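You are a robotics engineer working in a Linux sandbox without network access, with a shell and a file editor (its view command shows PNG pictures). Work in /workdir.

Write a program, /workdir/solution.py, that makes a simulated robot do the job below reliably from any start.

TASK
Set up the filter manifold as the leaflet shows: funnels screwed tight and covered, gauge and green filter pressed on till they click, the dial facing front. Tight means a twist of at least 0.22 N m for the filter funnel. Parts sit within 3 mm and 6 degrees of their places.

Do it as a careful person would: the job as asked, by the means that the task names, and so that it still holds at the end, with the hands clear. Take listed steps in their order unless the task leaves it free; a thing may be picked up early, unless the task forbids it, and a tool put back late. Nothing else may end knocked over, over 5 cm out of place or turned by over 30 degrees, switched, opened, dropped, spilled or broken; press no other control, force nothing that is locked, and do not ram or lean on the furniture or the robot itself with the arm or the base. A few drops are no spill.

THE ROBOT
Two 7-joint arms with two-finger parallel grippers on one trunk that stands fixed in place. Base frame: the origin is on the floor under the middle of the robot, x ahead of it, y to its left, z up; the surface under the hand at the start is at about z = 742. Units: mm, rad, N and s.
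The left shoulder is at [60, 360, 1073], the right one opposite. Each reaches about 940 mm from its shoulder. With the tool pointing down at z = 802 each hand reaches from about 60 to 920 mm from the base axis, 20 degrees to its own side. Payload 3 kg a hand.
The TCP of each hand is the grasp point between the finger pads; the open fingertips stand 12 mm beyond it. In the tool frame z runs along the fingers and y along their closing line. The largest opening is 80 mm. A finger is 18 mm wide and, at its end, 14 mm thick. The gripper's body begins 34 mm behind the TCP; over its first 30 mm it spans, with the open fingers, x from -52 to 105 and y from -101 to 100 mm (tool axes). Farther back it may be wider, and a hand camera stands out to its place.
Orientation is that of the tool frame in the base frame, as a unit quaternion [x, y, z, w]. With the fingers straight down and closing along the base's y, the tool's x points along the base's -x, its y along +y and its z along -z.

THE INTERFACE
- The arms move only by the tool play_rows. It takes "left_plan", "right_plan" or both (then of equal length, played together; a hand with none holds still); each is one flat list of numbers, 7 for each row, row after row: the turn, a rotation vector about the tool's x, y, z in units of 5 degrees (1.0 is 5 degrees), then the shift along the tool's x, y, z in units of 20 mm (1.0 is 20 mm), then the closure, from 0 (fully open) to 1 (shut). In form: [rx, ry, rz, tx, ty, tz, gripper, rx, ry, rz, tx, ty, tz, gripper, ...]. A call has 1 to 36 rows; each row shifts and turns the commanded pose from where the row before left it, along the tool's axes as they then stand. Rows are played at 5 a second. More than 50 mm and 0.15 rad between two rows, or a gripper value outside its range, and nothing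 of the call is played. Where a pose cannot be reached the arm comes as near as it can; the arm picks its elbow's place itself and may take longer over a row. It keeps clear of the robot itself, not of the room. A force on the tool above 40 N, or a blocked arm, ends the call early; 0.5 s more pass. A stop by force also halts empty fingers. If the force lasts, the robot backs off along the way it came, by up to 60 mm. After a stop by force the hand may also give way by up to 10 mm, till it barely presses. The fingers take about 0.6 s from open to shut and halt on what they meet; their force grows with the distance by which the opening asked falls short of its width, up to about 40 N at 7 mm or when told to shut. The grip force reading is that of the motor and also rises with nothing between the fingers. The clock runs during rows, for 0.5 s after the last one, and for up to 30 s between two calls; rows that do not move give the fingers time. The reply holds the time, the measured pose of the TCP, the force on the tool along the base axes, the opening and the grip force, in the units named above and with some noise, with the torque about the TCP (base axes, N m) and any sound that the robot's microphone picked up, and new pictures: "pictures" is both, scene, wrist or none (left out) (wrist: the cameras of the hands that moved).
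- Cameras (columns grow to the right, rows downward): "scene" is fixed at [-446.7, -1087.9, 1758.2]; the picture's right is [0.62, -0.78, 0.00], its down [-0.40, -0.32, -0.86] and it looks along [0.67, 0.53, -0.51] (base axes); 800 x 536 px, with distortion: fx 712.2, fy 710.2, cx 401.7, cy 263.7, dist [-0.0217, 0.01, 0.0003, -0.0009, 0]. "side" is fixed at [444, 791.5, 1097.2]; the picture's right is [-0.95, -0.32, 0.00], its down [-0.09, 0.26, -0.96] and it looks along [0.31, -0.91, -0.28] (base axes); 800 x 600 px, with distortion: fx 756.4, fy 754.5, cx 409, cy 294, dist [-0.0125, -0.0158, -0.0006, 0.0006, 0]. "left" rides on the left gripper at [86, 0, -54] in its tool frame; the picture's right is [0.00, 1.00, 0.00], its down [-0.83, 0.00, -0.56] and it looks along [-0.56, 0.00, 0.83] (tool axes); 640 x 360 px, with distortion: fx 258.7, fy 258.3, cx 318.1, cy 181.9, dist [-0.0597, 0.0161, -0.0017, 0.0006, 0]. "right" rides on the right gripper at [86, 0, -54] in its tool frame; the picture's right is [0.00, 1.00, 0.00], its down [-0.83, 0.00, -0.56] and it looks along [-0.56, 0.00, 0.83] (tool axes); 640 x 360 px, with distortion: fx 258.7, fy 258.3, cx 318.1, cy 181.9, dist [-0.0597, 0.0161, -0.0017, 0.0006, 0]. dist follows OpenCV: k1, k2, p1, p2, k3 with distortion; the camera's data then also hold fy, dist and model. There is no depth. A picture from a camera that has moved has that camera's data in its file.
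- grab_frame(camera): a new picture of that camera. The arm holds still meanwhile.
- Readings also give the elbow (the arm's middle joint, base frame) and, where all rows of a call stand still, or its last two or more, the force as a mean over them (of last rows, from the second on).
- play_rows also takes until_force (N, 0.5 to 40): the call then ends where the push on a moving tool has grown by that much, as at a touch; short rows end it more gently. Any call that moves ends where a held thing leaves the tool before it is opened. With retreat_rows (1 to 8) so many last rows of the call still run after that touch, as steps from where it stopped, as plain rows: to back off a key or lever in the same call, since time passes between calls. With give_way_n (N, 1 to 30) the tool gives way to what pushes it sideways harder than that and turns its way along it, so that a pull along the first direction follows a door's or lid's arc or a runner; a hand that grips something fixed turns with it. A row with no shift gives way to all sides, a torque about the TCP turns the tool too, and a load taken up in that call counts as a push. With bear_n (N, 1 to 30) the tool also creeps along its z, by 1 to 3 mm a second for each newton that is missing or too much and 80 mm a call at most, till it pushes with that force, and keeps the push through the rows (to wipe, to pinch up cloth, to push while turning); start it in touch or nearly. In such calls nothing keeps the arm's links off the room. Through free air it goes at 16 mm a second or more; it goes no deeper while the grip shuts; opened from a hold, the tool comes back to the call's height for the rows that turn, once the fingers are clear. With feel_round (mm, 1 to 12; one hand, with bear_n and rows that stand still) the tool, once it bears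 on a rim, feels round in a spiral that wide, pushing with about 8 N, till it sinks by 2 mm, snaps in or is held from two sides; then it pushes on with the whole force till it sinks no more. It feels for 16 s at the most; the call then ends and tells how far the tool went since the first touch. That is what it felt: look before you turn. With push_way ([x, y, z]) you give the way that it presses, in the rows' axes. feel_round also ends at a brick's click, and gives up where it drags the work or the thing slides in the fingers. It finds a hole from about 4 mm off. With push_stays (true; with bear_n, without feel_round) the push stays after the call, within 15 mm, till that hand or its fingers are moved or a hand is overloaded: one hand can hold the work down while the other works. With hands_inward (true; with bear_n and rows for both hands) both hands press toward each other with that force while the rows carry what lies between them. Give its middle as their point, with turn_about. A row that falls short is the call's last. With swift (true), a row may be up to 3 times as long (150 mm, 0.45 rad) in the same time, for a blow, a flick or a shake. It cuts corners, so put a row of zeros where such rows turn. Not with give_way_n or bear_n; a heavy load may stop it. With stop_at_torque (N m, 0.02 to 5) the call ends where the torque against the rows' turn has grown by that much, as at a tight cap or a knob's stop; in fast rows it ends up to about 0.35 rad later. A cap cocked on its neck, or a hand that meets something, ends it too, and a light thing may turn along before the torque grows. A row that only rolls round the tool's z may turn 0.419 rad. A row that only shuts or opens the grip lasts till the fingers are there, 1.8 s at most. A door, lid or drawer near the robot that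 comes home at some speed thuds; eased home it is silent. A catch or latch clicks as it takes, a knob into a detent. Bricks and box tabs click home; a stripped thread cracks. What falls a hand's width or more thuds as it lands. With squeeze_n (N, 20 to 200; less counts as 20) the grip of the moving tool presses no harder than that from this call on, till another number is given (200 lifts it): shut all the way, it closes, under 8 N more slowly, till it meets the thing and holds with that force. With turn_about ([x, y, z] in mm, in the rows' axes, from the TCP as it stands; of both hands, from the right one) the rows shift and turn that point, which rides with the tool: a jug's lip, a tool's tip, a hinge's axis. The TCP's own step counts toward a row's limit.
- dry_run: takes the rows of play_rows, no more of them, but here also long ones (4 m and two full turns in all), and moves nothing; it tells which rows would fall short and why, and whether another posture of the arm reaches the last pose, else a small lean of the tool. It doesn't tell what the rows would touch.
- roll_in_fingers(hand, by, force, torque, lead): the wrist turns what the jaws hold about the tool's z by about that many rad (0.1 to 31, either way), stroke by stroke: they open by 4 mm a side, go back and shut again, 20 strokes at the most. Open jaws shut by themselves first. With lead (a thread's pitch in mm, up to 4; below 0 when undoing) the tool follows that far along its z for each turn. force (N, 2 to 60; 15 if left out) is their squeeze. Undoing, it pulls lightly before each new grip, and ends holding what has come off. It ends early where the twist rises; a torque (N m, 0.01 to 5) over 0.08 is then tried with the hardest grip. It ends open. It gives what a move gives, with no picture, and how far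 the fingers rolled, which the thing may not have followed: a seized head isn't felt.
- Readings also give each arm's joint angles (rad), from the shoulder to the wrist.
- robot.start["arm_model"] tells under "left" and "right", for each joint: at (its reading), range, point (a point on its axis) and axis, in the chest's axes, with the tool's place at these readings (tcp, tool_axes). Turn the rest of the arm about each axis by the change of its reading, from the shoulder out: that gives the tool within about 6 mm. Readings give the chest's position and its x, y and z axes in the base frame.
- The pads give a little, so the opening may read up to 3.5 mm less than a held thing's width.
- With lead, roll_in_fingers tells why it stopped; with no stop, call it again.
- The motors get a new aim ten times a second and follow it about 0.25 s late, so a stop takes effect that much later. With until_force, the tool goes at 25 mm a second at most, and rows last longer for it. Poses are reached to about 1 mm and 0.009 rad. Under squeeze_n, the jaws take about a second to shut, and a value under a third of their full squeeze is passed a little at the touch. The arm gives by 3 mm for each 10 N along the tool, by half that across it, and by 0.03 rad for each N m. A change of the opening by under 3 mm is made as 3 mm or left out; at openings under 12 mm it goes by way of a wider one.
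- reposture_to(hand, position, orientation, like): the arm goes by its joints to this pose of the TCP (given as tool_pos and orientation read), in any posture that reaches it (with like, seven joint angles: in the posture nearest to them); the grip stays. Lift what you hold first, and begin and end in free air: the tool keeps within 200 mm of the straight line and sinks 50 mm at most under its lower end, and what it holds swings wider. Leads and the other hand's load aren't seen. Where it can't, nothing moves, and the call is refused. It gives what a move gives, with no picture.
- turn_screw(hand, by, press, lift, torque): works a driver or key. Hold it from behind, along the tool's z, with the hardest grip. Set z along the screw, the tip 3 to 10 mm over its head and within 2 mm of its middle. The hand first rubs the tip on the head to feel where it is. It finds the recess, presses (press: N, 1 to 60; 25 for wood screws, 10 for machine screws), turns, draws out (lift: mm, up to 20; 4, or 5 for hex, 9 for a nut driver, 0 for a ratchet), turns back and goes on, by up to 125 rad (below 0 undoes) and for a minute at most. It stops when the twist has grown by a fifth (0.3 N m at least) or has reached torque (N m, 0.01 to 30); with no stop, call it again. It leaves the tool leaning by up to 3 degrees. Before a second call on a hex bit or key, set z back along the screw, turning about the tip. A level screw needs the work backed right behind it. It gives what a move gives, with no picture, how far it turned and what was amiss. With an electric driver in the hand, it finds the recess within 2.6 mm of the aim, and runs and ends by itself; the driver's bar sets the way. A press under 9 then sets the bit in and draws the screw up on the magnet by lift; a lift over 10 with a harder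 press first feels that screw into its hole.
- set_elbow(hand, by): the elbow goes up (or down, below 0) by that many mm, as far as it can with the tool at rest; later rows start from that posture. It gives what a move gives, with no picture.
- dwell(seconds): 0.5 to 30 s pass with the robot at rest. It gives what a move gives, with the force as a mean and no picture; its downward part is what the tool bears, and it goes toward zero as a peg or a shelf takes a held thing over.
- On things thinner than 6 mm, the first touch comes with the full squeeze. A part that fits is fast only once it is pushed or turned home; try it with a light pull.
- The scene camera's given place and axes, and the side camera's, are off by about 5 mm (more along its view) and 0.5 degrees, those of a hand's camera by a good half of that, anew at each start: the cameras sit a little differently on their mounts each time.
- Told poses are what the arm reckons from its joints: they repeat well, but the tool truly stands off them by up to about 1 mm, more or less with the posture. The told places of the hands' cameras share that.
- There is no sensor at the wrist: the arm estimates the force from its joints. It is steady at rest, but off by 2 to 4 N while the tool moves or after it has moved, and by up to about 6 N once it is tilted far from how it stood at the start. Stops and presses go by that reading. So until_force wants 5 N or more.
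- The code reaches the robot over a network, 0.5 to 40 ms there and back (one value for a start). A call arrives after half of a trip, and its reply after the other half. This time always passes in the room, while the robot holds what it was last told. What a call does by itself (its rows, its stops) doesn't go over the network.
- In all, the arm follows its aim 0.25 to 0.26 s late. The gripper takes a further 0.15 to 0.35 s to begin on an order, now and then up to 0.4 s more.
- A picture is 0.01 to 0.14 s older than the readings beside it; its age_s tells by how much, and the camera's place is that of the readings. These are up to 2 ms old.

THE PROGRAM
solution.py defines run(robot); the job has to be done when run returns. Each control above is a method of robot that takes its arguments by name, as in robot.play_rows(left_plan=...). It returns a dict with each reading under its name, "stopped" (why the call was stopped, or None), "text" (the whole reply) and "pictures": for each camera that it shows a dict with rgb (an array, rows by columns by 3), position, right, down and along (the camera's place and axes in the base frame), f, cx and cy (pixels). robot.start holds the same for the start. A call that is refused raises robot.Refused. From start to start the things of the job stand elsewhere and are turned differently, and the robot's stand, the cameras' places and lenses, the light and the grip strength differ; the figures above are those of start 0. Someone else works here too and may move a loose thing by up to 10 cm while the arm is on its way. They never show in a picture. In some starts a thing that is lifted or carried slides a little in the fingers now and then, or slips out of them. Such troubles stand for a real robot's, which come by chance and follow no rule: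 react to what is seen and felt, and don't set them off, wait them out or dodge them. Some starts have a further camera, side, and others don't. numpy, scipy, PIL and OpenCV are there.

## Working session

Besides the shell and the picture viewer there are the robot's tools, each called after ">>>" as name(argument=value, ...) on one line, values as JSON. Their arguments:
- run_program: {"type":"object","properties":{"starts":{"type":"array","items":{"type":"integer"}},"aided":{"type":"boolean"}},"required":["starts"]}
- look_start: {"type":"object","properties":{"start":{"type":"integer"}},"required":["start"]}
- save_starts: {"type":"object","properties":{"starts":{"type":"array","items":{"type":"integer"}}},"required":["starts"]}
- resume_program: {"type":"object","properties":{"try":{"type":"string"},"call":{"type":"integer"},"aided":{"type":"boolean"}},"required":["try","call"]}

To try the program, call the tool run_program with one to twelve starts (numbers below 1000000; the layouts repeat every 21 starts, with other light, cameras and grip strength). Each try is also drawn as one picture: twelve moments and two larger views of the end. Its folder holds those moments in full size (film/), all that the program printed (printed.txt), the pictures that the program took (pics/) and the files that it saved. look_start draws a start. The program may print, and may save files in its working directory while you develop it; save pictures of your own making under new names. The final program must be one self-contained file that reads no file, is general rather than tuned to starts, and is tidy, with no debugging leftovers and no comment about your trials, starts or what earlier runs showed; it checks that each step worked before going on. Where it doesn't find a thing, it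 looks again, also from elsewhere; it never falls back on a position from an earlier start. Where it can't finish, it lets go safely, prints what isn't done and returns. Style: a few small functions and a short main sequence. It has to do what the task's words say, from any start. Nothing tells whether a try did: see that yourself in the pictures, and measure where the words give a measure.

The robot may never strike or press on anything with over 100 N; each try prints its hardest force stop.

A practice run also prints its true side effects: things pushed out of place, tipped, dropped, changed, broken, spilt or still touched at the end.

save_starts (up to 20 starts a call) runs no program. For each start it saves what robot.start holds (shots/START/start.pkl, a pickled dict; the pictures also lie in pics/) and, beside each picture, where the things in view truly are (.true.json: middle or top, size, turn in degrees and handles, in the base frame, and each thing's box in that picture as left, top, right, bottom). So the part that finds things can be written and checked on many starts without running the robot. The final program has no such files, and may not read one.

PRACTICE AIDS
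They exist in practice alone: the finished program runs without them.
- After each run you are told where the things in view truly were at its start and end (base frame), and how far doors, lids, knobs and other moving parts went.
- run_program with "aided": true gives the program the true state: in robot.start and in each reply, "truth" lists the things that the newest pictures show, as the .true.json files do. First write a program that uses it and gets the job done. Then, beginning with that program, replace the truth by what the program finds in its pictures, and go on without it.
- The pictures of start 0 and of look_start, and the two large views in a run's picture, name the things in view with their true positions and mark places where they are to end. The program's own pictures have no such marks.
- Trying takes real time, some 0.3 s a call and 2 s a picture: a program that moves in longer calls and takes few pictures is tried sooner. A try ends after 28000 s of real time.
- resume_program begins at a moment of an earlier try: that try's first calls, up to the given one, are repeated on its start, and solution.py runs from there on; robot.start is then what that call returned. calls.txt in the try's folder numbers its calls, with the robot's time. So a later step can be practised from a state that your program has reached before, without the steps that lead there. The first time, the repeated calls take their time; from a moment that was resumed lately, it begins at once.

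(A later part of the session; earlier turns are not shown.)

>>> run_program(starts=[140,141,142,143,144,145,146,147,148,149,150,151], aided=true)

```text
start 140: the program ran to its end; ended at 1043 s after 375 calls; force stops 0; side effects: none; picture: runs/023_start140/film.png
truly, at the start (base frame, mm): membrane support middle [658.0, 236.0, 764.0], turned -93.0 degrees; funnel cover middle [591.0, -501.0, 764.0], turned -94.0 degrees; membrane support middle [757.0, 231.0, 764.0], turned -93.0 degrees; funnel cover middle [691.0, -507.0, 764.0], turned -94.0 degrees; membrane support middle [857.0, 225.0, 764.0], turned -93.0 degrees; funnel cover middle [791.0, -514.0, 764.0], turned -94.0 degrees; filter funnel middle [598.0, -391.0, 790.0], turned -94.0 degrees; filter funnel middle [698.0, -398.0, 790.0], turned -94.0 degrees; filter funnel middle [798.0, -404.0, 790.0], turned -94.0 degrees; vacuum gauge middle [687.0, 130.0, 783.0], turned -93.0 degrees; pump guard filter middle [817.0, 122.0, 774.0], turned -93.0 degrees; green plug middle [624.0, 381.0, 753.0], turned -3.0 degrees; white plug middle [659.0, 379.0, 753.0], turned -3.0 degrees; red plug middle [692.0, 377.0, 753.0], turned -3.0 degrees; yellow plug middle [723.0, 375.0, 753.0], turned -3.0 degrees; membrane tray middle [754.0, 176.0, 756.0], turned -93.0 degrees
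truly, at the end (base frame, mm): membrane support middle [815.0, -58.0, 833.0], turned -92.0 degrees; funnel cover middle [804.0, -221.0, 913.0], turned -82.0 degrees; membrane support middle [804.0, -221.0, 833.0], turned -44.0 degrees; funnel cover middle [810.0, -139.0, 913.0], turned -72.0 degrees; membrane support middle [809.0, -140.0, 833.0], turned -112.0 degrees; funnel cover middle [816.0, -58.0, 913.0], turned -74.0 degrees; filter funnel middle [815.0, -58.0, 866.0], turned -27.0 degrees; filter funnel middle [809.0, -140.0, 866.0], turned 1.0 degrees; filter funnel middle [804.0, -222.0, 866.0], turned 0.0 degrees; vacuum gauge middle [820.0, 12.0, 835.0], turned -94.0 degrees; pump guard filter middle [799.0, -291.0, 826.0], turned -58.0 degrees; bench fermenter middle [809.0, 534.0, 828.0], turned -93.0 degrees; green plug middle [624.0, 381.0, 753.0], turned -3.0 degrees; funnel tray middle [695.0, -453.0, 753.0], turned -94.0 degrees; white plug middle [659.0, 379.0, 753.0], turned -3.0 degrees; red plug middle [692.0, 377.0, 753.0], turned -3.0 degrees
Looking again: the membrane support slipped out of the fingers.
Looking again: the filter funnel is not where it was.
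Looking again: the funnel cover slipped out of the fingers.

start 141: the program ran to its end; ended at 913 s after 351 calls; force stops 0; side effects: none; picture: runs/023_start141/film.png
truly, at the start (base frame, mm): membrane support middle [647.0, 302.0, 758.0], turned -88.0 degrees; funnel cover middle [669.0, -455.0, 758.0], turned -88.0 degrees; membrane support middle [747.0, 306.0, 758.0], turned -88.0 degrees; funnel cover middle [769.0, -451.0, 758.0], turned -88.0 degrees; membrane support middle [847.0, 310.0, 758.0], turned -88.0 degrees; funnel cover middle [869.0, -448.0, 758.0], turned -88.0 degrees; filter funnel middle [665.0, -345.0, 784.0], turned -88.0 degrees; filter funnel middle [765.0, -341.0, 784.0], turned -88.0 degrees; filter funnel middle [865.0, -338.0, 784.0], turned -88.0 degrees; vacuum gauge middle [686.0, 199.0, 777.0], turned -88.0 degrees; pump guard filter middle [816.0, 204.0, 768.0], turned -88.0 degrees; green plug middle [590.0, 426.0, 747.0], turned 3.0 degrees; white plug middle [625.0, 428.0, 747.0], turned 3.0 degrees; red plug middle [658.0, 430.0, 747.0], turned 3.0 degrees; yellow plug middle [689.0, 431.0, 747.0], turned 3.0 degrees; blue plug middle [724.0, 433.0, 747.0], turned 3.0 degrees
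truly, at the end (base frame, mm): membrane support middle [828.0, 9.0, 827.0], turned -141.0 degrees; funnel cover middle [828.0, 9.0, 907.0], turned -59.0 degrees; membrane support middle [833.0, -154.0, 827.0], turned -147.0 degrees; funnel cover middle [831.0, -72.0, 907.0], turned -66.0 degrees; membrane support middle [829.0, -73.0, 827.0], turned -83.0 degrees; funnel cover middle [833.0, -154.0, 907.0], turned -72.0 degrees; filter funnel middle [828.0, 9.0, 860.0], turned -24.0 degrees; filter funnel middle [830.0, -73.0, 860.0], turned -12.0 degrees; filter funnel middle [833.0, -155.0, 860.0], turned -22.0 degrees; vacuum gauge middle [825.0, 79.0, 829.0], turned -88.0 degrees; pump guard filter middle [835.0, -225.0, 820.0], turned -42.0 degrees; white plug middle [625.0, 428.0, 747.0], turned 3.0 degrees; red plug middle [658.0, 430.0, 747.0], turned 3.0 degrees; yellow plug middle [689.0, 431.0, 747.0], turned 3.0 degrees; green plug middle [590.0, 426.0, 747.0], turned 3.0 degrees; bench fermenter middle [758.0, 598.0, 822.0], turned -87.0 degrees
Looking again: the green filter slipped out of the fingers.

start 142: the program ran to its end; ended at 934 s after 353 calls; force stops 0; side effects: none; picture: runs/023_start142/film.png
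truly, at the start (base frame, mm): membrane support middle [611.0, 296.0, 762.0], turned -93.0 degrees; funnel cover middle [663.0, -459.0, 763.0], turned -89.0 degrees; membrane support middle [711.0, 291.0, 762.0], turned -93.0 degrees; funnel cover middle [763.0, -456.0, 763.0], turned -89.0 degrees; membrane support middle [811.0, 286.0, 762.0], turned -93.0 degrees; funnel cover middle [863.0, -454.0, 763.0], turned -89.0 degrees; filter funnel middle [661.0, -349.0, 788.0], turned -89.0 degrees; filter funnel middle [761.0, -347.0, 788.0], turned -89.0 degrees; filter funnel middle [861.0, -344.0, 788.0], turned -89.0 degrees; vacuum gauge middle [641.0, 189.0, 782.0], turned -93.0 degrees; pump guard filter middle [771.0, 183.0, 772.0], turned -93.0 degrees; filter manifold middle [815.0, -85.0, 789.0], turned -89.0 degrees; green plug middle [588.0, 420.0, 752.0], turned 1.0 degrees; white plug middle [623.0, 421.0, 752.0], turned 1.0 degrees; red plug middle [656.0, 421.0, 752.0], turned 1.0 degrees; yellow plug middle [687.0, 422.0, 752.0], turned 1.0 degrees
truly, at the end (base frame, mm): membrane support middle [814.0, -5.0, 831.0], turned -142.0 degrees; funnel cover middle [815.0, -5.0, 912.0], turned -68.0 degrees; membrane support middle [815.0, -86.0, 831.0], turned -113.0 degrees; funnel cover middle [815.0, -87.0, 912.0], turned -72.0 degrees; membrane support middle [815.0, -168.0, 831.0], turned -77.0 degrees; funnel cover middle [815.0, -169.0, 912.0], turned -74.0 degrees; filter funnel middle [814.0, -5.0, 864.0], turned -27.0 degrees; filter funnel middle [815.0, -169.0, 864.0], turned 161.0 degrees; filter funnel middle [814.0, -87.0, 864.0], turned -15.0 degrees; vacuum gauge middle [813.0, 65.0, 834.0], turned -90.0 degrees; pump guard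 filter middle [816.0, -239.0, 824.0], turned -78.0 degrees; red plug middle [656.0, 421.0, 752.0], turned 1.0 degrees; white plug middle [623.0, 421.0, 752.0], turned 1.0 degrees; bench fermenter middle [760.0, 587.0, 827.0], turned -89.0 degrees; yellow plug middle [687.0, 422.0, 752.0], turned 1.0 degrees; green plug middle [588.0, 420.0, 752.0], turned 1.0 degrees
Looking again: the filter funnel slipped out of the fingers.

start 143: the program ran to its end; ended at 888 s after 333 calls; force stops 0; side effects: none; picture: runs/023_start143/film.png
truly, at the start (base frame, mm): membrane support middle [632.0, 292.0, 752.0], turned -89.0 degrees; funnel cover middle [648.0, -453.0, 752.0], turned -90.0 degrees; membrane support middle [732.0, 294.0, 752.0], turned -89.0 degrees; funnel cover middle [748.0, -453.0, 752.0], turned -90.0 degrees; membrane support middle [832.0, 296.0, 752.0], turned -89.0 degrees; funnel cover middle [848.0, -452.0, 752.0], turned -90.0 degrees; filter funnel middle [648.0, -343.0, 778.0], turned -90.0 degrees; filter funnel middle [748.0, -343.0, 778.0], turned -90.0 degrees; filter funnel middle [848.0, -342.0, 778.0], turned -90.0 degrees; vacuum gauge middle [669.0, 188.0, 771.0], turned -89.0 degrees; pump guard filter middle [799.0, 190.0, 762.0], turned -89.0 degrees; green plug middle [589.0, 427.0, 741.0], turned 0.0 degrees; white plug middle [625.0, 427.0, 741.0], turned 0.0 degrees; red plug middle [658.0, 427.0, 741.0], turned 0.0 degrees; yellow plug middle [688.0, 427.0, 741.0], turned 0.0 degrees; membrane tray middle [733.0, 239.0, 744.0], turned -89.0 degrees
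truly, at the end (base frame, mm): membrane support middle [806.0, -2.0, 821.0], turned -139.0 degrees; funnel cover middle [805.0, -1.0, 901.0], turned -70.0 degrees; membrane support middle [804.0, -84.0, 821.0], turned -110.0 degrees; funnel cover middle [805.0, -83.0, 901.0], turned -81.0 degrees; membrane support middle [804.0, -165.0, 821.0], turned -149.0 degrees; funnel cover middle [805.0, -166.0, 901.0], turned -80.0 degrees; filter funnel middle [805.0, -2.0, 854.0], turned -26.0 degrees; filter funnel middle [805.0, -84.0, 854.0], turned 3.0 degrees; filter funnel middle [805.0, -166.0, 854.0], turned 26.0 degrees; vacuum gauge middle [806.0, 68.0, 823.0], turned -90.0 degrees; pump guard filter middle [804.0, -236.0, 814.0], turned -59.0 degrees; white plug middle [625.0, 427.0, 741.0], turned 0.0 degrees; red plug middle [658.0, 427.0, 741.0], turned 0.0 degrees; yellow plug middle [688.0, 427.0, 741.0], turned 0.0 degrees; green plug middle [589.0, 427.0, 741.0], turned 0.0 degrees; bench fermenter middle [765.0, 590.0, 816.0], turned -90.0 degrees
Looking again: the funnel cover is not where it was.

start 144: the program ran to its end; ended at 1082 s after 389 calls; force stops 0; side effects: none; picture: runs/023_start144/film.png
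truly, at the start (base frame, mm): membrane support middle [637.0, 272.0, 749.0], turned -93.0 degrees; funnel cover middle [635.0, -482.0, 750.0], turned -92.0 degrees; membrane support middle [737.0, 267.0, 749.0], turned -93.0 degrees; funnel cover middle [735.0, -485.0, 750.0], turned -92.0 degrees; membrane support middle [837.0, 262.0, 749.0], turned -93.0 degrees; funnel cover middle [835.0, -488.0, 750.0], turned -92.0 degrees; filter funnel middle [638.0, -372.0, 775.0], turned -92.0 degrees; filter funnel middle [738.0, -375.0, 775.0], turned -92.0 degrees; filter funnel middle [838.0, -378.0, 775.0], turned -92.0 degrees; vacuum gauge middle [666.0, 166.0, 769.0], turned -93.0 degrees; pump guard filter middle [796.0, 159.0, 759.0], turned -93.0 degrees; green plug middle [607.0, 400.0, 739.0], turned -2.0 degrees; white plug middle [642.0, 399.0, 739.0], turned -2.0 degrees; red plug middle [675.0, 397.0, 739.0], turned -2.0 degrees; yellow plug middle [706.0, 396.0, 739.0], turned -2.0 degrees; membrane tray middle [734.0, 212.0, 742.0], turned -93.0 degrees
truly, at the end (base frame, mm): membrane support middle [809.0, -36.0, 818.0], turned -91.0 degrees; funnel cover middle [804.0, -199.0, 899.0], turned -76.0 degrees; membrane support middle [803.0, -200.0, 818.0], turned -85.0 degrees; funnel cover middle [809.0, -36.0, 899.0], turned -74.0 degrees; membrane support middle [806.0, -117.0, 818.0], turned -105.0 degrees; funnel cover middle [807.0, -117.0, 899.0], turned -62.0 degrees; filter funnel middle [809.0, -35.0, 851.0], turned -32.0 degrees; filter funnel middle [806.0, -117.0, 851.0], turned 4.0 degrees; filter funnel middle [803.0, -199.0, 851.0], turned 16.0 degrees; vacuum gauge middle [812.0, 34.0, 821.0], turned -92.0 degrees; pump guard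 filter middle [801.0, -269.0, 811.0], turned -16.0 degrees; bench fermenter middle [788.0, 557.0, 814.0], turned -92.0 degrees; white plug middle [642.0, 399.0, 739.0], turned -2.0 degrees; green plug middle [607.0, 400.0, 739.0], turned -2.0 degrees; red plug middle [675.0, 397.0, 739.0], turned -2.0 degrees; yellow plug middle [706.0, 396.0, 739.0], turned -2.0 degrees
Looking again: the green filter slipped out of the fingers.
Looking again: the funnel cover slipped out of the fingers.

start 145: the program ran to its end; ended at 1022 s after 380 calls; force stops 1, the hardest at 40 N; side effects: none; picture: runs/023_start145/film.png
truly, at the start (base frame, mm): membrane support middle [645.0, 291.0, 761.0], turned -92.0 degrees; funnel cover middle [662.0, -466.0, 762.0], turned -89.0 degrees; membrane support middle [745.0, 288.0, 761.0], turned -92.0 degrees; funnel cover middle [762.0, -465.0, 762.0], turned -89.0 degrees; membrane support middle [845.0, 286.0, 761.0], turned -92.0 degrees; funnel cover middle [862.0, -464.0, 762.0], turned -89.0 degrees; filter funnel middle [661.0, -356.0, 787.0], turned -89.0 degrees; filter funnel middle [761.0, -355.0, 787.0], turned -89.0 degrees; filter funnel middle [861.0, -354.0, 787.0], turned -89.0 degrees; vacuum gauge middle [677.0, 185.0, 781.0], turned -92.0 degrees; pump guard filter middle [807.0, 182.0, 771.0], turned -92.0 degrees; green plug middle [596.0, 413.0, 750.0], turned 1.0 degrees; white plug middle [631.0, 414.0, 750.0], turned 1.0 degrees; membrane tray middle [743.0, 233.0, 754.0], turned -92.0 degrees; red plug middle [664.0, 414.0, 750.0], turned 1.0 degrees; yellow plug middle [695.0, 415.0, 750.0], turned 1.0 degrees
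truly, at the end (base frame, mm): membrane support middle [816.0, -14.0, 830.0], turned -101.0 degrees; funnel cover middle [817.0, -13.0, 911.0], turned -69.0 degrees; membrane support middle [819.0, -177.0, 830.0], turned 31.0 degrees; funnel cover middle [818.0, -95.0, 911.0], turned -73.0 degrees; membrane support middle [817.0, -96.0, 830.0], turned -1.0 degrees; funnel cover middle [819.0, -177.0, 911.0], turned -79.0 degrees; filter funnel middle [816.0, -13.0, 863.0], turned -26.0 degrees; filter funnel middle [817.0, -95.0, 863.0], turned -1.0 degrees; filter funnel middle [818.0, -177.0, 863.0], turned 30.0 degrees; vacuum gauge middle [816.0, 57.0, 833.0], turned -89.0 degrees; pump guard filter middle [819.0, -247.0, 823.0], turned -56.0 degrees; white plug middle [631.0, 414.0, 750.0], turned 1.0 degrees; red plug middle [664.0, 414.0, 750.0], turned 1.0 degrees; bench fermenter middle [770.0, 578.0, 826.0], turned -89.0 degrees; green plug middle [596.0, 413.0, 750.0], turned 1.0 degrees; yellow plug middle [695.0, 415.0, 750.0], turned 1.0 degrees
Looking again: the membrane support slipped out of the fingers.
Looking again: the membrane support slipped out of the fingers.

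start 146: the program ran to its end; ended at 994 s after 371 calls; force stops 0; side effects: none; picture: runs/023_start146/film.png
truly, at the start (base frame, mm): membrane support middle [667.0, 272.0, 750.0], turned -91.0 degrees; funnel cover middle [656.0, -468.0, 751.0], turned -91.0 degrees; membrane support middle [767.0, 270.0, 750.0], turned -91.0 degrees; funnel cover middle [756.0, -470.0, 751.0], turned -91.0 degrees; membrane support middle [867.0, 269.0, 750.0], turned -91.0 degrees; funnel cover middle [856.0, -471.0, 751.0], turned -91.0 degrees; filter funnel middle [657.0, -358.0, 776.0], turned -91.0 degrees; filter funnel middle [757.0, -360.0, 776.0], turned -91.0 degrees; filter funnel middle [857.0, -361.0, 776.0], turned -91.0 degrees; vacuum gauge middle [701.0, 166.0, 770.0], turned -91.0 degrees; pump guard filter middle [831.0, 164.0, 760.0], turned -91.0 degrees; green plug middle [613.0, 413.0, 740.0], turned -1.0 degrees; white plug middle [649.0, 412.0, 740.0], turned -1.0 degrees; red plug middle [682.0, 412.0, 740.0], turned -1.0 degrees; yellow plug middle [712.0, 411.0, 740.0], turned -1.0 degrees; membrane tray middle [766.0, 215.0, 743.0], turned -91.0 degrees
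truly, at the end (base frame, mm): membrane support middle [821.0, -20.0, 819.0], turned -96.0 degrees; funnel cover middle [820.0, -102.0, 900.0], turned -67.0 degrees; membrane support middle [819.0, -102.0, 819.0], turned -112.0 degrees; funnel cover middle [822.0, -20.0, 900.0], turned -72.0 degrees; membrane support middle [817.0, -184.0, 819.0], turned -116.0 degrees; funnel cover middle [819.0, -184.0, 900.0], turned -81.0 degrees; filter funnel middle [821.0, -20.0, 852.0], turned -29.0 degrees; filter funnel middle [819.0, -102.0, 852.0], turned 80.0 degrees; filter funnel middle [818.0, -184.0, 852.0], turned 27.0 degrees; vacuum gauge middle [822.0, 50.0, 822.0], turned -91.0 degrees; pump guard filter middle [817.0, -254.0, 813.0], turned -43.0 degrees; white plug middle [649.0, 412.0, 740.0], turned -1.0 degrees; green plug middle [613.0, 413.0, 740.0], turned -1.0 degrees; red plug middle [682.0, 412.0, 740.0], turned -1.0 degrees; yellow plug middle [712.0, 411.0, 740.0], turned -1.0 degrees; bench fermenter middle [792.0, 573.0, 815.0], turned -91.0 degrees
Looking again: the filter funnel slipped out of the fingers.
Looking again: the funnel cover slipped out of the fingers.

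start 147: the program ran to its end; ended at 905 s after 341 calls; force stops 0; side effects: none; picture: runs/023_start147/film.png
truly, at the start (base frame, mm): membrane support middle [655.0, 263.0, 760.0], turned -91.0 degrees; funnel cover middle [622.0, -488.0, 761.0], turned -95.0 degrees; membrane support middle [755.0, 261.0, 760.0], turned -91.0 degrees; funnel cover middle [722.0, -496.0, 761.0], turned -95.0 degrees; membrane support middle [855.0, 259.0, 760.0], turned -91.0 degrees; funnel cover middle [821.0, -505.0, 761.0], turned -95.0 degrees; filter funnel middle [631.0, -378.0, 786.0], turned -95.0 degrees; filter funnel middle [731.0, -387.0, 786.0], turned -95.0 degrees; filter funnel middle [831.0, -395.0, 786.0], turned -95.0 degrees; vacuum gauge middle [688.0, 158.0, 780.0], turned -91.0 degrees; pump guard filter middle [818.0, 155.0, 770.0], turned -91.0 degrees; green plug middle [633.0, 393.0, 750.0], turned -3.0 degrees; filter manifold middle [821.0, -128.0, 787.0], turned -93.0 degrees; membrane tray middle [754.0, 206.0, 753.0], turned -91.0 degrees; white plug middle [668.0, 391.0, 750.0], turned -3.0 degrees; funnel tray middle [726.0, -442.0, 749.0], turned -95.0 degrees
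truly, at the end (base frame, mm): membrane support middle [825.0, -47.0, 829.0], turned -85.0 degrees; funnel cover middle [826.0, -47.0, 910.0], turned -79.0 degrees; membrane support middle [819.0, -129.0, 829.0], turned -110.0 degrees; funnel cover middle [815.0, -210.0, 910.0], turned -84.0 degrees; membrane support middle [815.0, -210.0, 829.0], turned -115.0 degrees; funnel cover middle [821.0, -129.0, 910.0], turned -84.0 degrees; filter funnel middle [825.0, -47.0, 862.0], turned -38.0 degrees; filter funnel middle [820.0, -129.0, 862.0], turned 0.0 degrees; filter funnel middle [815.0, -210.0, 862.0], turned 0.0 degrees; vacuum gauge middle [830.0, 23.0, 832.0], turned -94.0 degrees; pump guard filter middle [810.0, -280.0, 822.0], turned -65.0 degrees; green plug middle [633.0, 393.0, 750.0], turned -3.0 degrees; white plug middle [668.0, 391.0, 750.0], turned -3.0 degrees; red plug middle [701.0, 389.0, 750.0], turned -3.0 degrees; bench fermenter middle [817.0, 546.0, 825.0], turned -93.0 degrees; funnel tray middle [726.0, -442.0, 749.0], turned -95.0 degrees
Looking again: the filter funnel is not where it was.

start 148: the program ran to its end; ended at 1069 s after 398 calls; force stops 0; side effects: none; picture: runs/023_start148/film.png
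truly, at the start (base frame, mm): membrane support middle [649.0, 232.0, 767.0], turned -93.0 degrees; funnel cover middle [611.0, -513.0, 768.0], turned -94.0 degrees; membrane support middle [749.0, 227.0, 767.0], turned -93.0 degrees; funnel cover middle [710.0, -520.0, 768.0], turned -94.0 degrees; membrane support middle [849.0, 221.0, 767.0], turned -93.0 degrees; funnel cover middle [810.0, -527.0, 768.0], turned -94.0 degrees; filter funnel middle [618.0, -403.0, 793.0], turned -94.0 degrees; filter funnel middle [718.0, -410.0, 793.0], turned -94.0 degrees; filter funnel middle [818.0, -417.0, 793.0], turned -94.0 degrees; vacuum gauge middle [678.0, 125.0, 787.0], turned -93.0 degrees; pump guard filter middle [808.0, 118.0, 777.0], turned -93.0 degrees; green plug middle [616.0, 369.0, 756.0], turned -4.0 degrees; white plug middle [651.0, 366.0, 756.0], turned -4.0 degrees; red plug middle [684.0, 364.0, 756.0], turned -4.0 degrees; yellow plug middle [715.0, 362.0, 756.0], turned -4.0 degrees; blue plug middle [750.0, 360.0, 756.0], turned -4.0 degrees
truly, at the end (base frame, mm): membrane support middle [804.0, -74.0, 836.0], turned -94.0 degrees; funnel cover middle [790.0, -237.0, 917.0], turned -79.0 degrees; membrane support middle [791.0, -238.0, 836.0], turned -16.0 degrees; funnel cover middle [798.0, -156.0, 917.0], turned -93.0 degrees; membrane support middle [797.0, -156.0, 836.0], turned -103.0 degrees; funnel cover middle [803.0, -74.0, 917.0], turned -77.0 degrees; filter funnel middle [804.0, -74.0, 869.0], turned -35.0 degrees; filter funnel middle [797.0, -156.0, 869.0], turned 2.0 degrees; filter funnel middle [790.0, -237.0, 869.0], turned 21.0 degrees; vacuum gauge middle [810.0, -4.0, 839.0], turned -95.0 degrees; pump guard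 filter middle [785.0, -307.0, 829.0], turned -58.0 degrees; bench fermenter middle [803.0, 519.0, 832.0], turned -94.0 degrees; funnel tray middle [714.0, -465.0, 756.0], turned -94.0 degrees; green plug middle [616.0, 369.0, 756.0], turned -4.0 degrees; white plug middle [651.0, 366.0, 756.0], turned -4.0 degrees; red plug middle [684.0, 364.0, 756.0], turned -4.0 degrees
Looking again: the membrane support slipped out of the fingers.
Looking again: the funnel cover slipped out of the fingers.
Looking again: the funnel cover slipped out of the fingers.

start 149: the program ran to its end; ended at 906 s after 336 calls; force stops 0; side effects: none; picture: runs/023_start149/film.png
truly, at the start (base frame, mm): membrane support middle [653.0, 191.0, 762.0], turned -95.0 degrees; funnel cover middle [613.0, -556.0, 762.0], turned -96.0 degrees; membrane support middle [753.0, 183.0, 762.0], turned -95.0 degrees; funnel cover middle [712.0, -566.0, 762.0], turned -96.0 degrees; membrane support middle [852.0, 174.0, 762.0], turned -95.0 degrees; funnel cover middle [812.0, -577.0, 762.0], turned -96.0 degrees; filter funnel middle [625.0, -446.0, 788.0], turned -96.0 degrees; filter funnel middle [724.0, -457.0, 788.0], turned -96.0 degrees; filter funnel middle [823.0, -467.0, 788.0], turned -96.0 degrees; vacuum gauge middle [679.0, 84.0, 781.0], turned -95.0 degrees; pump guard filter middle [809.0, 73.0, 772.0], turned -95.0 degrees; membrane tray middle [748.0, 128.0, 754.0], turned -95.0 degrees; green plug middle [650.0, 325.0, 751.0], turned -6.0 degrees; white plug middle [685.0, 322.0, 751.0], turned -6.0 degrees; red plug middle [718.0, 318.0, 751.0], turned -6.0 degrees; yellow plug middle [749.0, 315.0, 751.0], turned -6.0 degrees
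truly, at the end (base frame, mm): membrane support middle [820.0, -125.0, 831.0], turned -102.0 degrees; funnel cover middle [821.0, -126.0, 911.0], turned -79.0 degrees; membrane support middle [810.0, -206.0, 831.0], turned 112.0 degrees; funnel cover middle [811.0, -206.0, 911.0], turned -80.0 degrees; membrane support middle [800.0, -287.0, 831.0], turned -88.0 degrees; funnel cover middle [799.0, -288.0, 911.0], turned -83.0 degrees; filter funnel middle [820.0, -125.0, 864.0], turned -43.0 degrees; filter funnel middle [810.0, -206.0, 864.0], turned 4.0 degrees; filter funnel middle [799.0, -287.0, 864.0], turned 2.0 degrees; vacuum gauge middle [830.0, -55.0, 833.0], turned -97.0 degrees; pump guard filter middle [790.0, -357.0, 824.0], turned -83.0 degrees; bench fermenter middle [843.0, 469.0, 826.0], turned -96.0 degrees; funnel tray middle [718.0, -512.0, 751.0], turned -96.0 degrees; green plug middle [650.0, 325.0, 751.0], turned -6.0 degrees; white plug middle [685.0, 322.0, 751.0], turned -6.0 degrees; red plug middle [718.0, 318.0, 751.0], turned -6.0 degrees
Looking again: the membrane support is not where it was.

start 150: the program ran to its end; ended at 891 s after 330 calls; force stops 0; side effects: none; picture: runs/023_start150/film.png
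truly, at the start (base frame, mm): membrane support middle [631.0, 238.0, 765.0], turned -95.0 degrees; funnel cover middle [627.0, -510.0, 765.0], turned -94.0 degrees; membrane support middle [730.0, 228.0, 765.0], turned -95.0 degrees; funnel cover middle [726.0, -517.0, 765.0], turned -94.0 degrees; membrane support middle [830.0, 219.0, 765.0], turned -95.0 degrees; funnel cover middle [826.0, -524.0, 765.0], turned -94.0 degrees; filter funnel middle [635.0, -400.0, 791.0], turned -94.0 degrees; filter funnel middle [734.0, -407.0, 791.0], turned -94.0 degrees; filter funnel middle [834.0, -415.0, 791.0], turned -94.0 degrees; vacuum gauge middle [656.0, 130.0, 784.0], turned -95.0 degrees; pump guard filter middle [785.0, 118.0, 775.0], turned -95.0 degrees; membrane tray middle [725.0, 174.0, 757.0], turned -95.0 degrees; white plug middle [673.0, 369.0, 754.0], turned -3.0 degrees; green plug middle [637.0, 372.0, 754.0], turned -3.0 degrees; red plug middle [705.0, 367.0, 754.0], turned -3.0 degrees; filter manifold middle [822.0, -151.0, 792.0], turned -93.0 degrees
truly, at the end (base frame, mm): membrane support middle [829.0, -71.0, 834.0], turned -99.0 degrees; funnel cover middle [816.0, -233.0, 914.0], turned -83.0 degrees; membrane support middle [815.0, -233.0, 834.0], turned -105.0 degrees; funnel cover middle [823.0, -152.0, 914.0], turned -88.0 degrees; membrane support middle [822.0, -151.0, 834.0], turned -129.0 degrees; funnel cover middle [830.0, -70.0, 914.0], turned -73.0 degrees; filter funnel middle [829.0, -70.0, 867.0], turned -36.0 degrees; filter funnel middle [822.0, -151.0, 867.0], turned -2.0 degrees; filter funnel middle [815.0, -233.0, 867.0], turned -5.0 degrees; vacuum gauge middle [834.0, 0.0, 836.0], turned -94.0 degrees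; pump guard filter middle [810.0, -303.0, 827.0], turned -76.0 degrees; green plug middle [637.0, 372.0, 754.0], turned -3.0 degrees; white plug middle [673.0, 369.0, 754.0], turned -3.0 degrees; bench fermenter middle [823.0, 524.0, 829.0], turned -93.0 degrees; funnel tray middle [730.0, -462.0, 754.0], turned -94.0 degrees; red plug middle [705.0, 367.0, 754.0], turned -3.0 degrees
Looking again: the funnel cover is not where it was.

start 151: the program ran to its end; ended at 858 s after 328 calls; force stops 0; side effects: none; picture: runs/023_start151/film.png
truly, at the start (base frame, mm): membrane support middle [608.0, 294.0, 758.0], turned -89.0 degrees; funnel cover middle [631.0, -450.0, 758.0], turned -88.0 degrees; membrane support middle [708.0, 295.0, 758.0], turned -89.0 degrees; funnel cover middle [730.0, -446.0, 758.0], turned -88.0 degrees; membrane support middle [808.0, 297.0, 758.0], turned -89.0 degrees; funnel cover middle [830.0, -442.0, 758.0], turned -88.0 degrees; filter funnel middle [626.0, -340.0, 784.0], turned -88.0 degrees; filter funnel middle [726.0, -336.0, 784.0], turned -88.0 degrees; filter funnel middle [826.0, -333.0, 784.0], turned -88.0 degrees; vacuum gauge middle [645.0, 189.0, 777.0], turned -89.0 degrees; pump guard filter middle [775.0, 191.0, 768.0], turned -89.0 degrees; green plug middle [594.0, 434.0, 747.0], turned 1.0 degrees; white plug middle [629.0, 434.0, 747.0], turned 1.0 degrees; red plug middle [662.0, 435.0, 747.0], turned 1.0 degrees; membrane tray middle [709.0, 240.0, 750.0], turned -89.0 degrees; yellow plug middle [693.0, 435.0, 747.0], turned 1.0 degrees
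truly, at the end (base frame, mm): membrane support middle [820.0, 9.0, 827.0], turned -89.0 degrees; funnel cover middle [821.0, 10.0, 907.0], turned -62.0 degrees; membrane support middle [819.0, -72.0, 827.0], turned -109.0 degrees; funnel cover middle [821.0, -72.0, 907.0], turned -73.0 degrees; membrane support middle [820.0, -153.0, 827.0], turned -119.0 degrees; funnel cover middle [820.0, -154.0, 907.0], turned -77.0 degrees; filter funnel middle [820.0, 10.0, 860.0], turned -25.0 degrees; filter funnel middle [820.0, -72.0, 860.0], turned -6.0 degrees; filter funnel middle [820.0, -154.0, 860.0], turned -16.0 degrees; vacuum gauge middle [820.0, 80.0, 829.0], turned -90.0 degrees; pump guard filter middle [821.0, -224.0, 820.0], turned -75.0 degrees; white plug middle [629.0, 434.0, 747.0], turned 1.0 degrees; red plug middle [662.0, 435.0, 747.0], turned 1.0 degrees; green plug middle [594.0, 434.0, 747.0], turned 1.0 degrees; yellow plug middle [693.0, 435.0, 747.0], turned 1.0 degrees; bench fermenter middle [767.0, 600.0, 822.0], turned -89.0 degrees
```

```bash
cd /workdir; cat dev/tight.py | head -30; python3 dev/tight.py 023 2>&1 | cut -c1-200 | tail -16; grep -h -B2 -A2 'its limit' runs/023_start145/trace.txt | cut -c1-210
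```

```text
import json,sys,glob,numpy as np
for r in sorted(sum([glob.glob(f'/workdir/runs/{a}*') for a in sys.argv[1:]],[])):
    L=json.load(open(r+'/log.json')); starts={}; my=None; ends={}
    for e in L:
        m=[t for t in e['truth'] if t['name']=='filter manifold']
        if not m: continue
        m=m[0]
        for t in e['truth']:
            if t['name']=='filter funnel' and abs(t['centre'][0]-m['centre'][0])<25 and abs(t['centre'][1]-m['centre'][1])<95:
                k=round((t['centre'][1]-m['centre'][1])/81.5); h=t['foot_top_z'][0]-m['foot_top_z'][0]
                if h>95: starts[k]=t['yaw']-m['yaw']
                elif h>75: ends.setdefault(k,[]).append(t['yaw']-m['yaw'])
    print(r[14:],[round(float((starts[k]-np.mean(ends[k])+180)%360-180),1) for k in starts if k in ends],end='; ')
023_start140 [5.2, 10.0, 7.0]; 023_start141 [9.0, 6.0, 7.0]; 023_start142 [10.0, 8.8, 7.0]; 023_start143 [7.0, 8.0, 9.0]; 023_start144 [7.0, 7.0, 7.0]; 023_start145 [7.0, 7.0, 8.0]; 023_start146 [7.0,
182 release.jaws r t 498.0 [815.2, -10.4, 900.8] -19/25/0 F [1.5, 0.4, -2.2] Tz -0.27 o 65.9 j1.0 
183 install.screw r t 501.3 [816.0, -13.5, 901.2] 71/25/0 F [-1.3, -1.6, -3.0] Tz -0.01 o 65.9 j0.7 
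184 screw.jaws r t 502.2 [815.6, -13.4, 901.2] 71/25/0 F [-2.1, -2.1, -3.0] Tz 0.09 o 57.8 j0.7 ['stopped in row 1 (right hand): the force on the tool passed its limit at 40 N (the readings are from after the s
185 install.screw r t 503.1 [815.7, -13.1, 901.5] 64/26/0 F [1.1, -2.0, 0.5] Tz 0.17 o 57.8 j0.7 ['stopped in row 3 (right hand): the held thing left the tool; the commanded pose is now the measured one']
186 release.jaws r t 504.2 [815.6, -13.1, 901.5] 64/26/0 F [1.7, -1.8, -1.1] Tz 0.18 o 65.8 j0.7 
```

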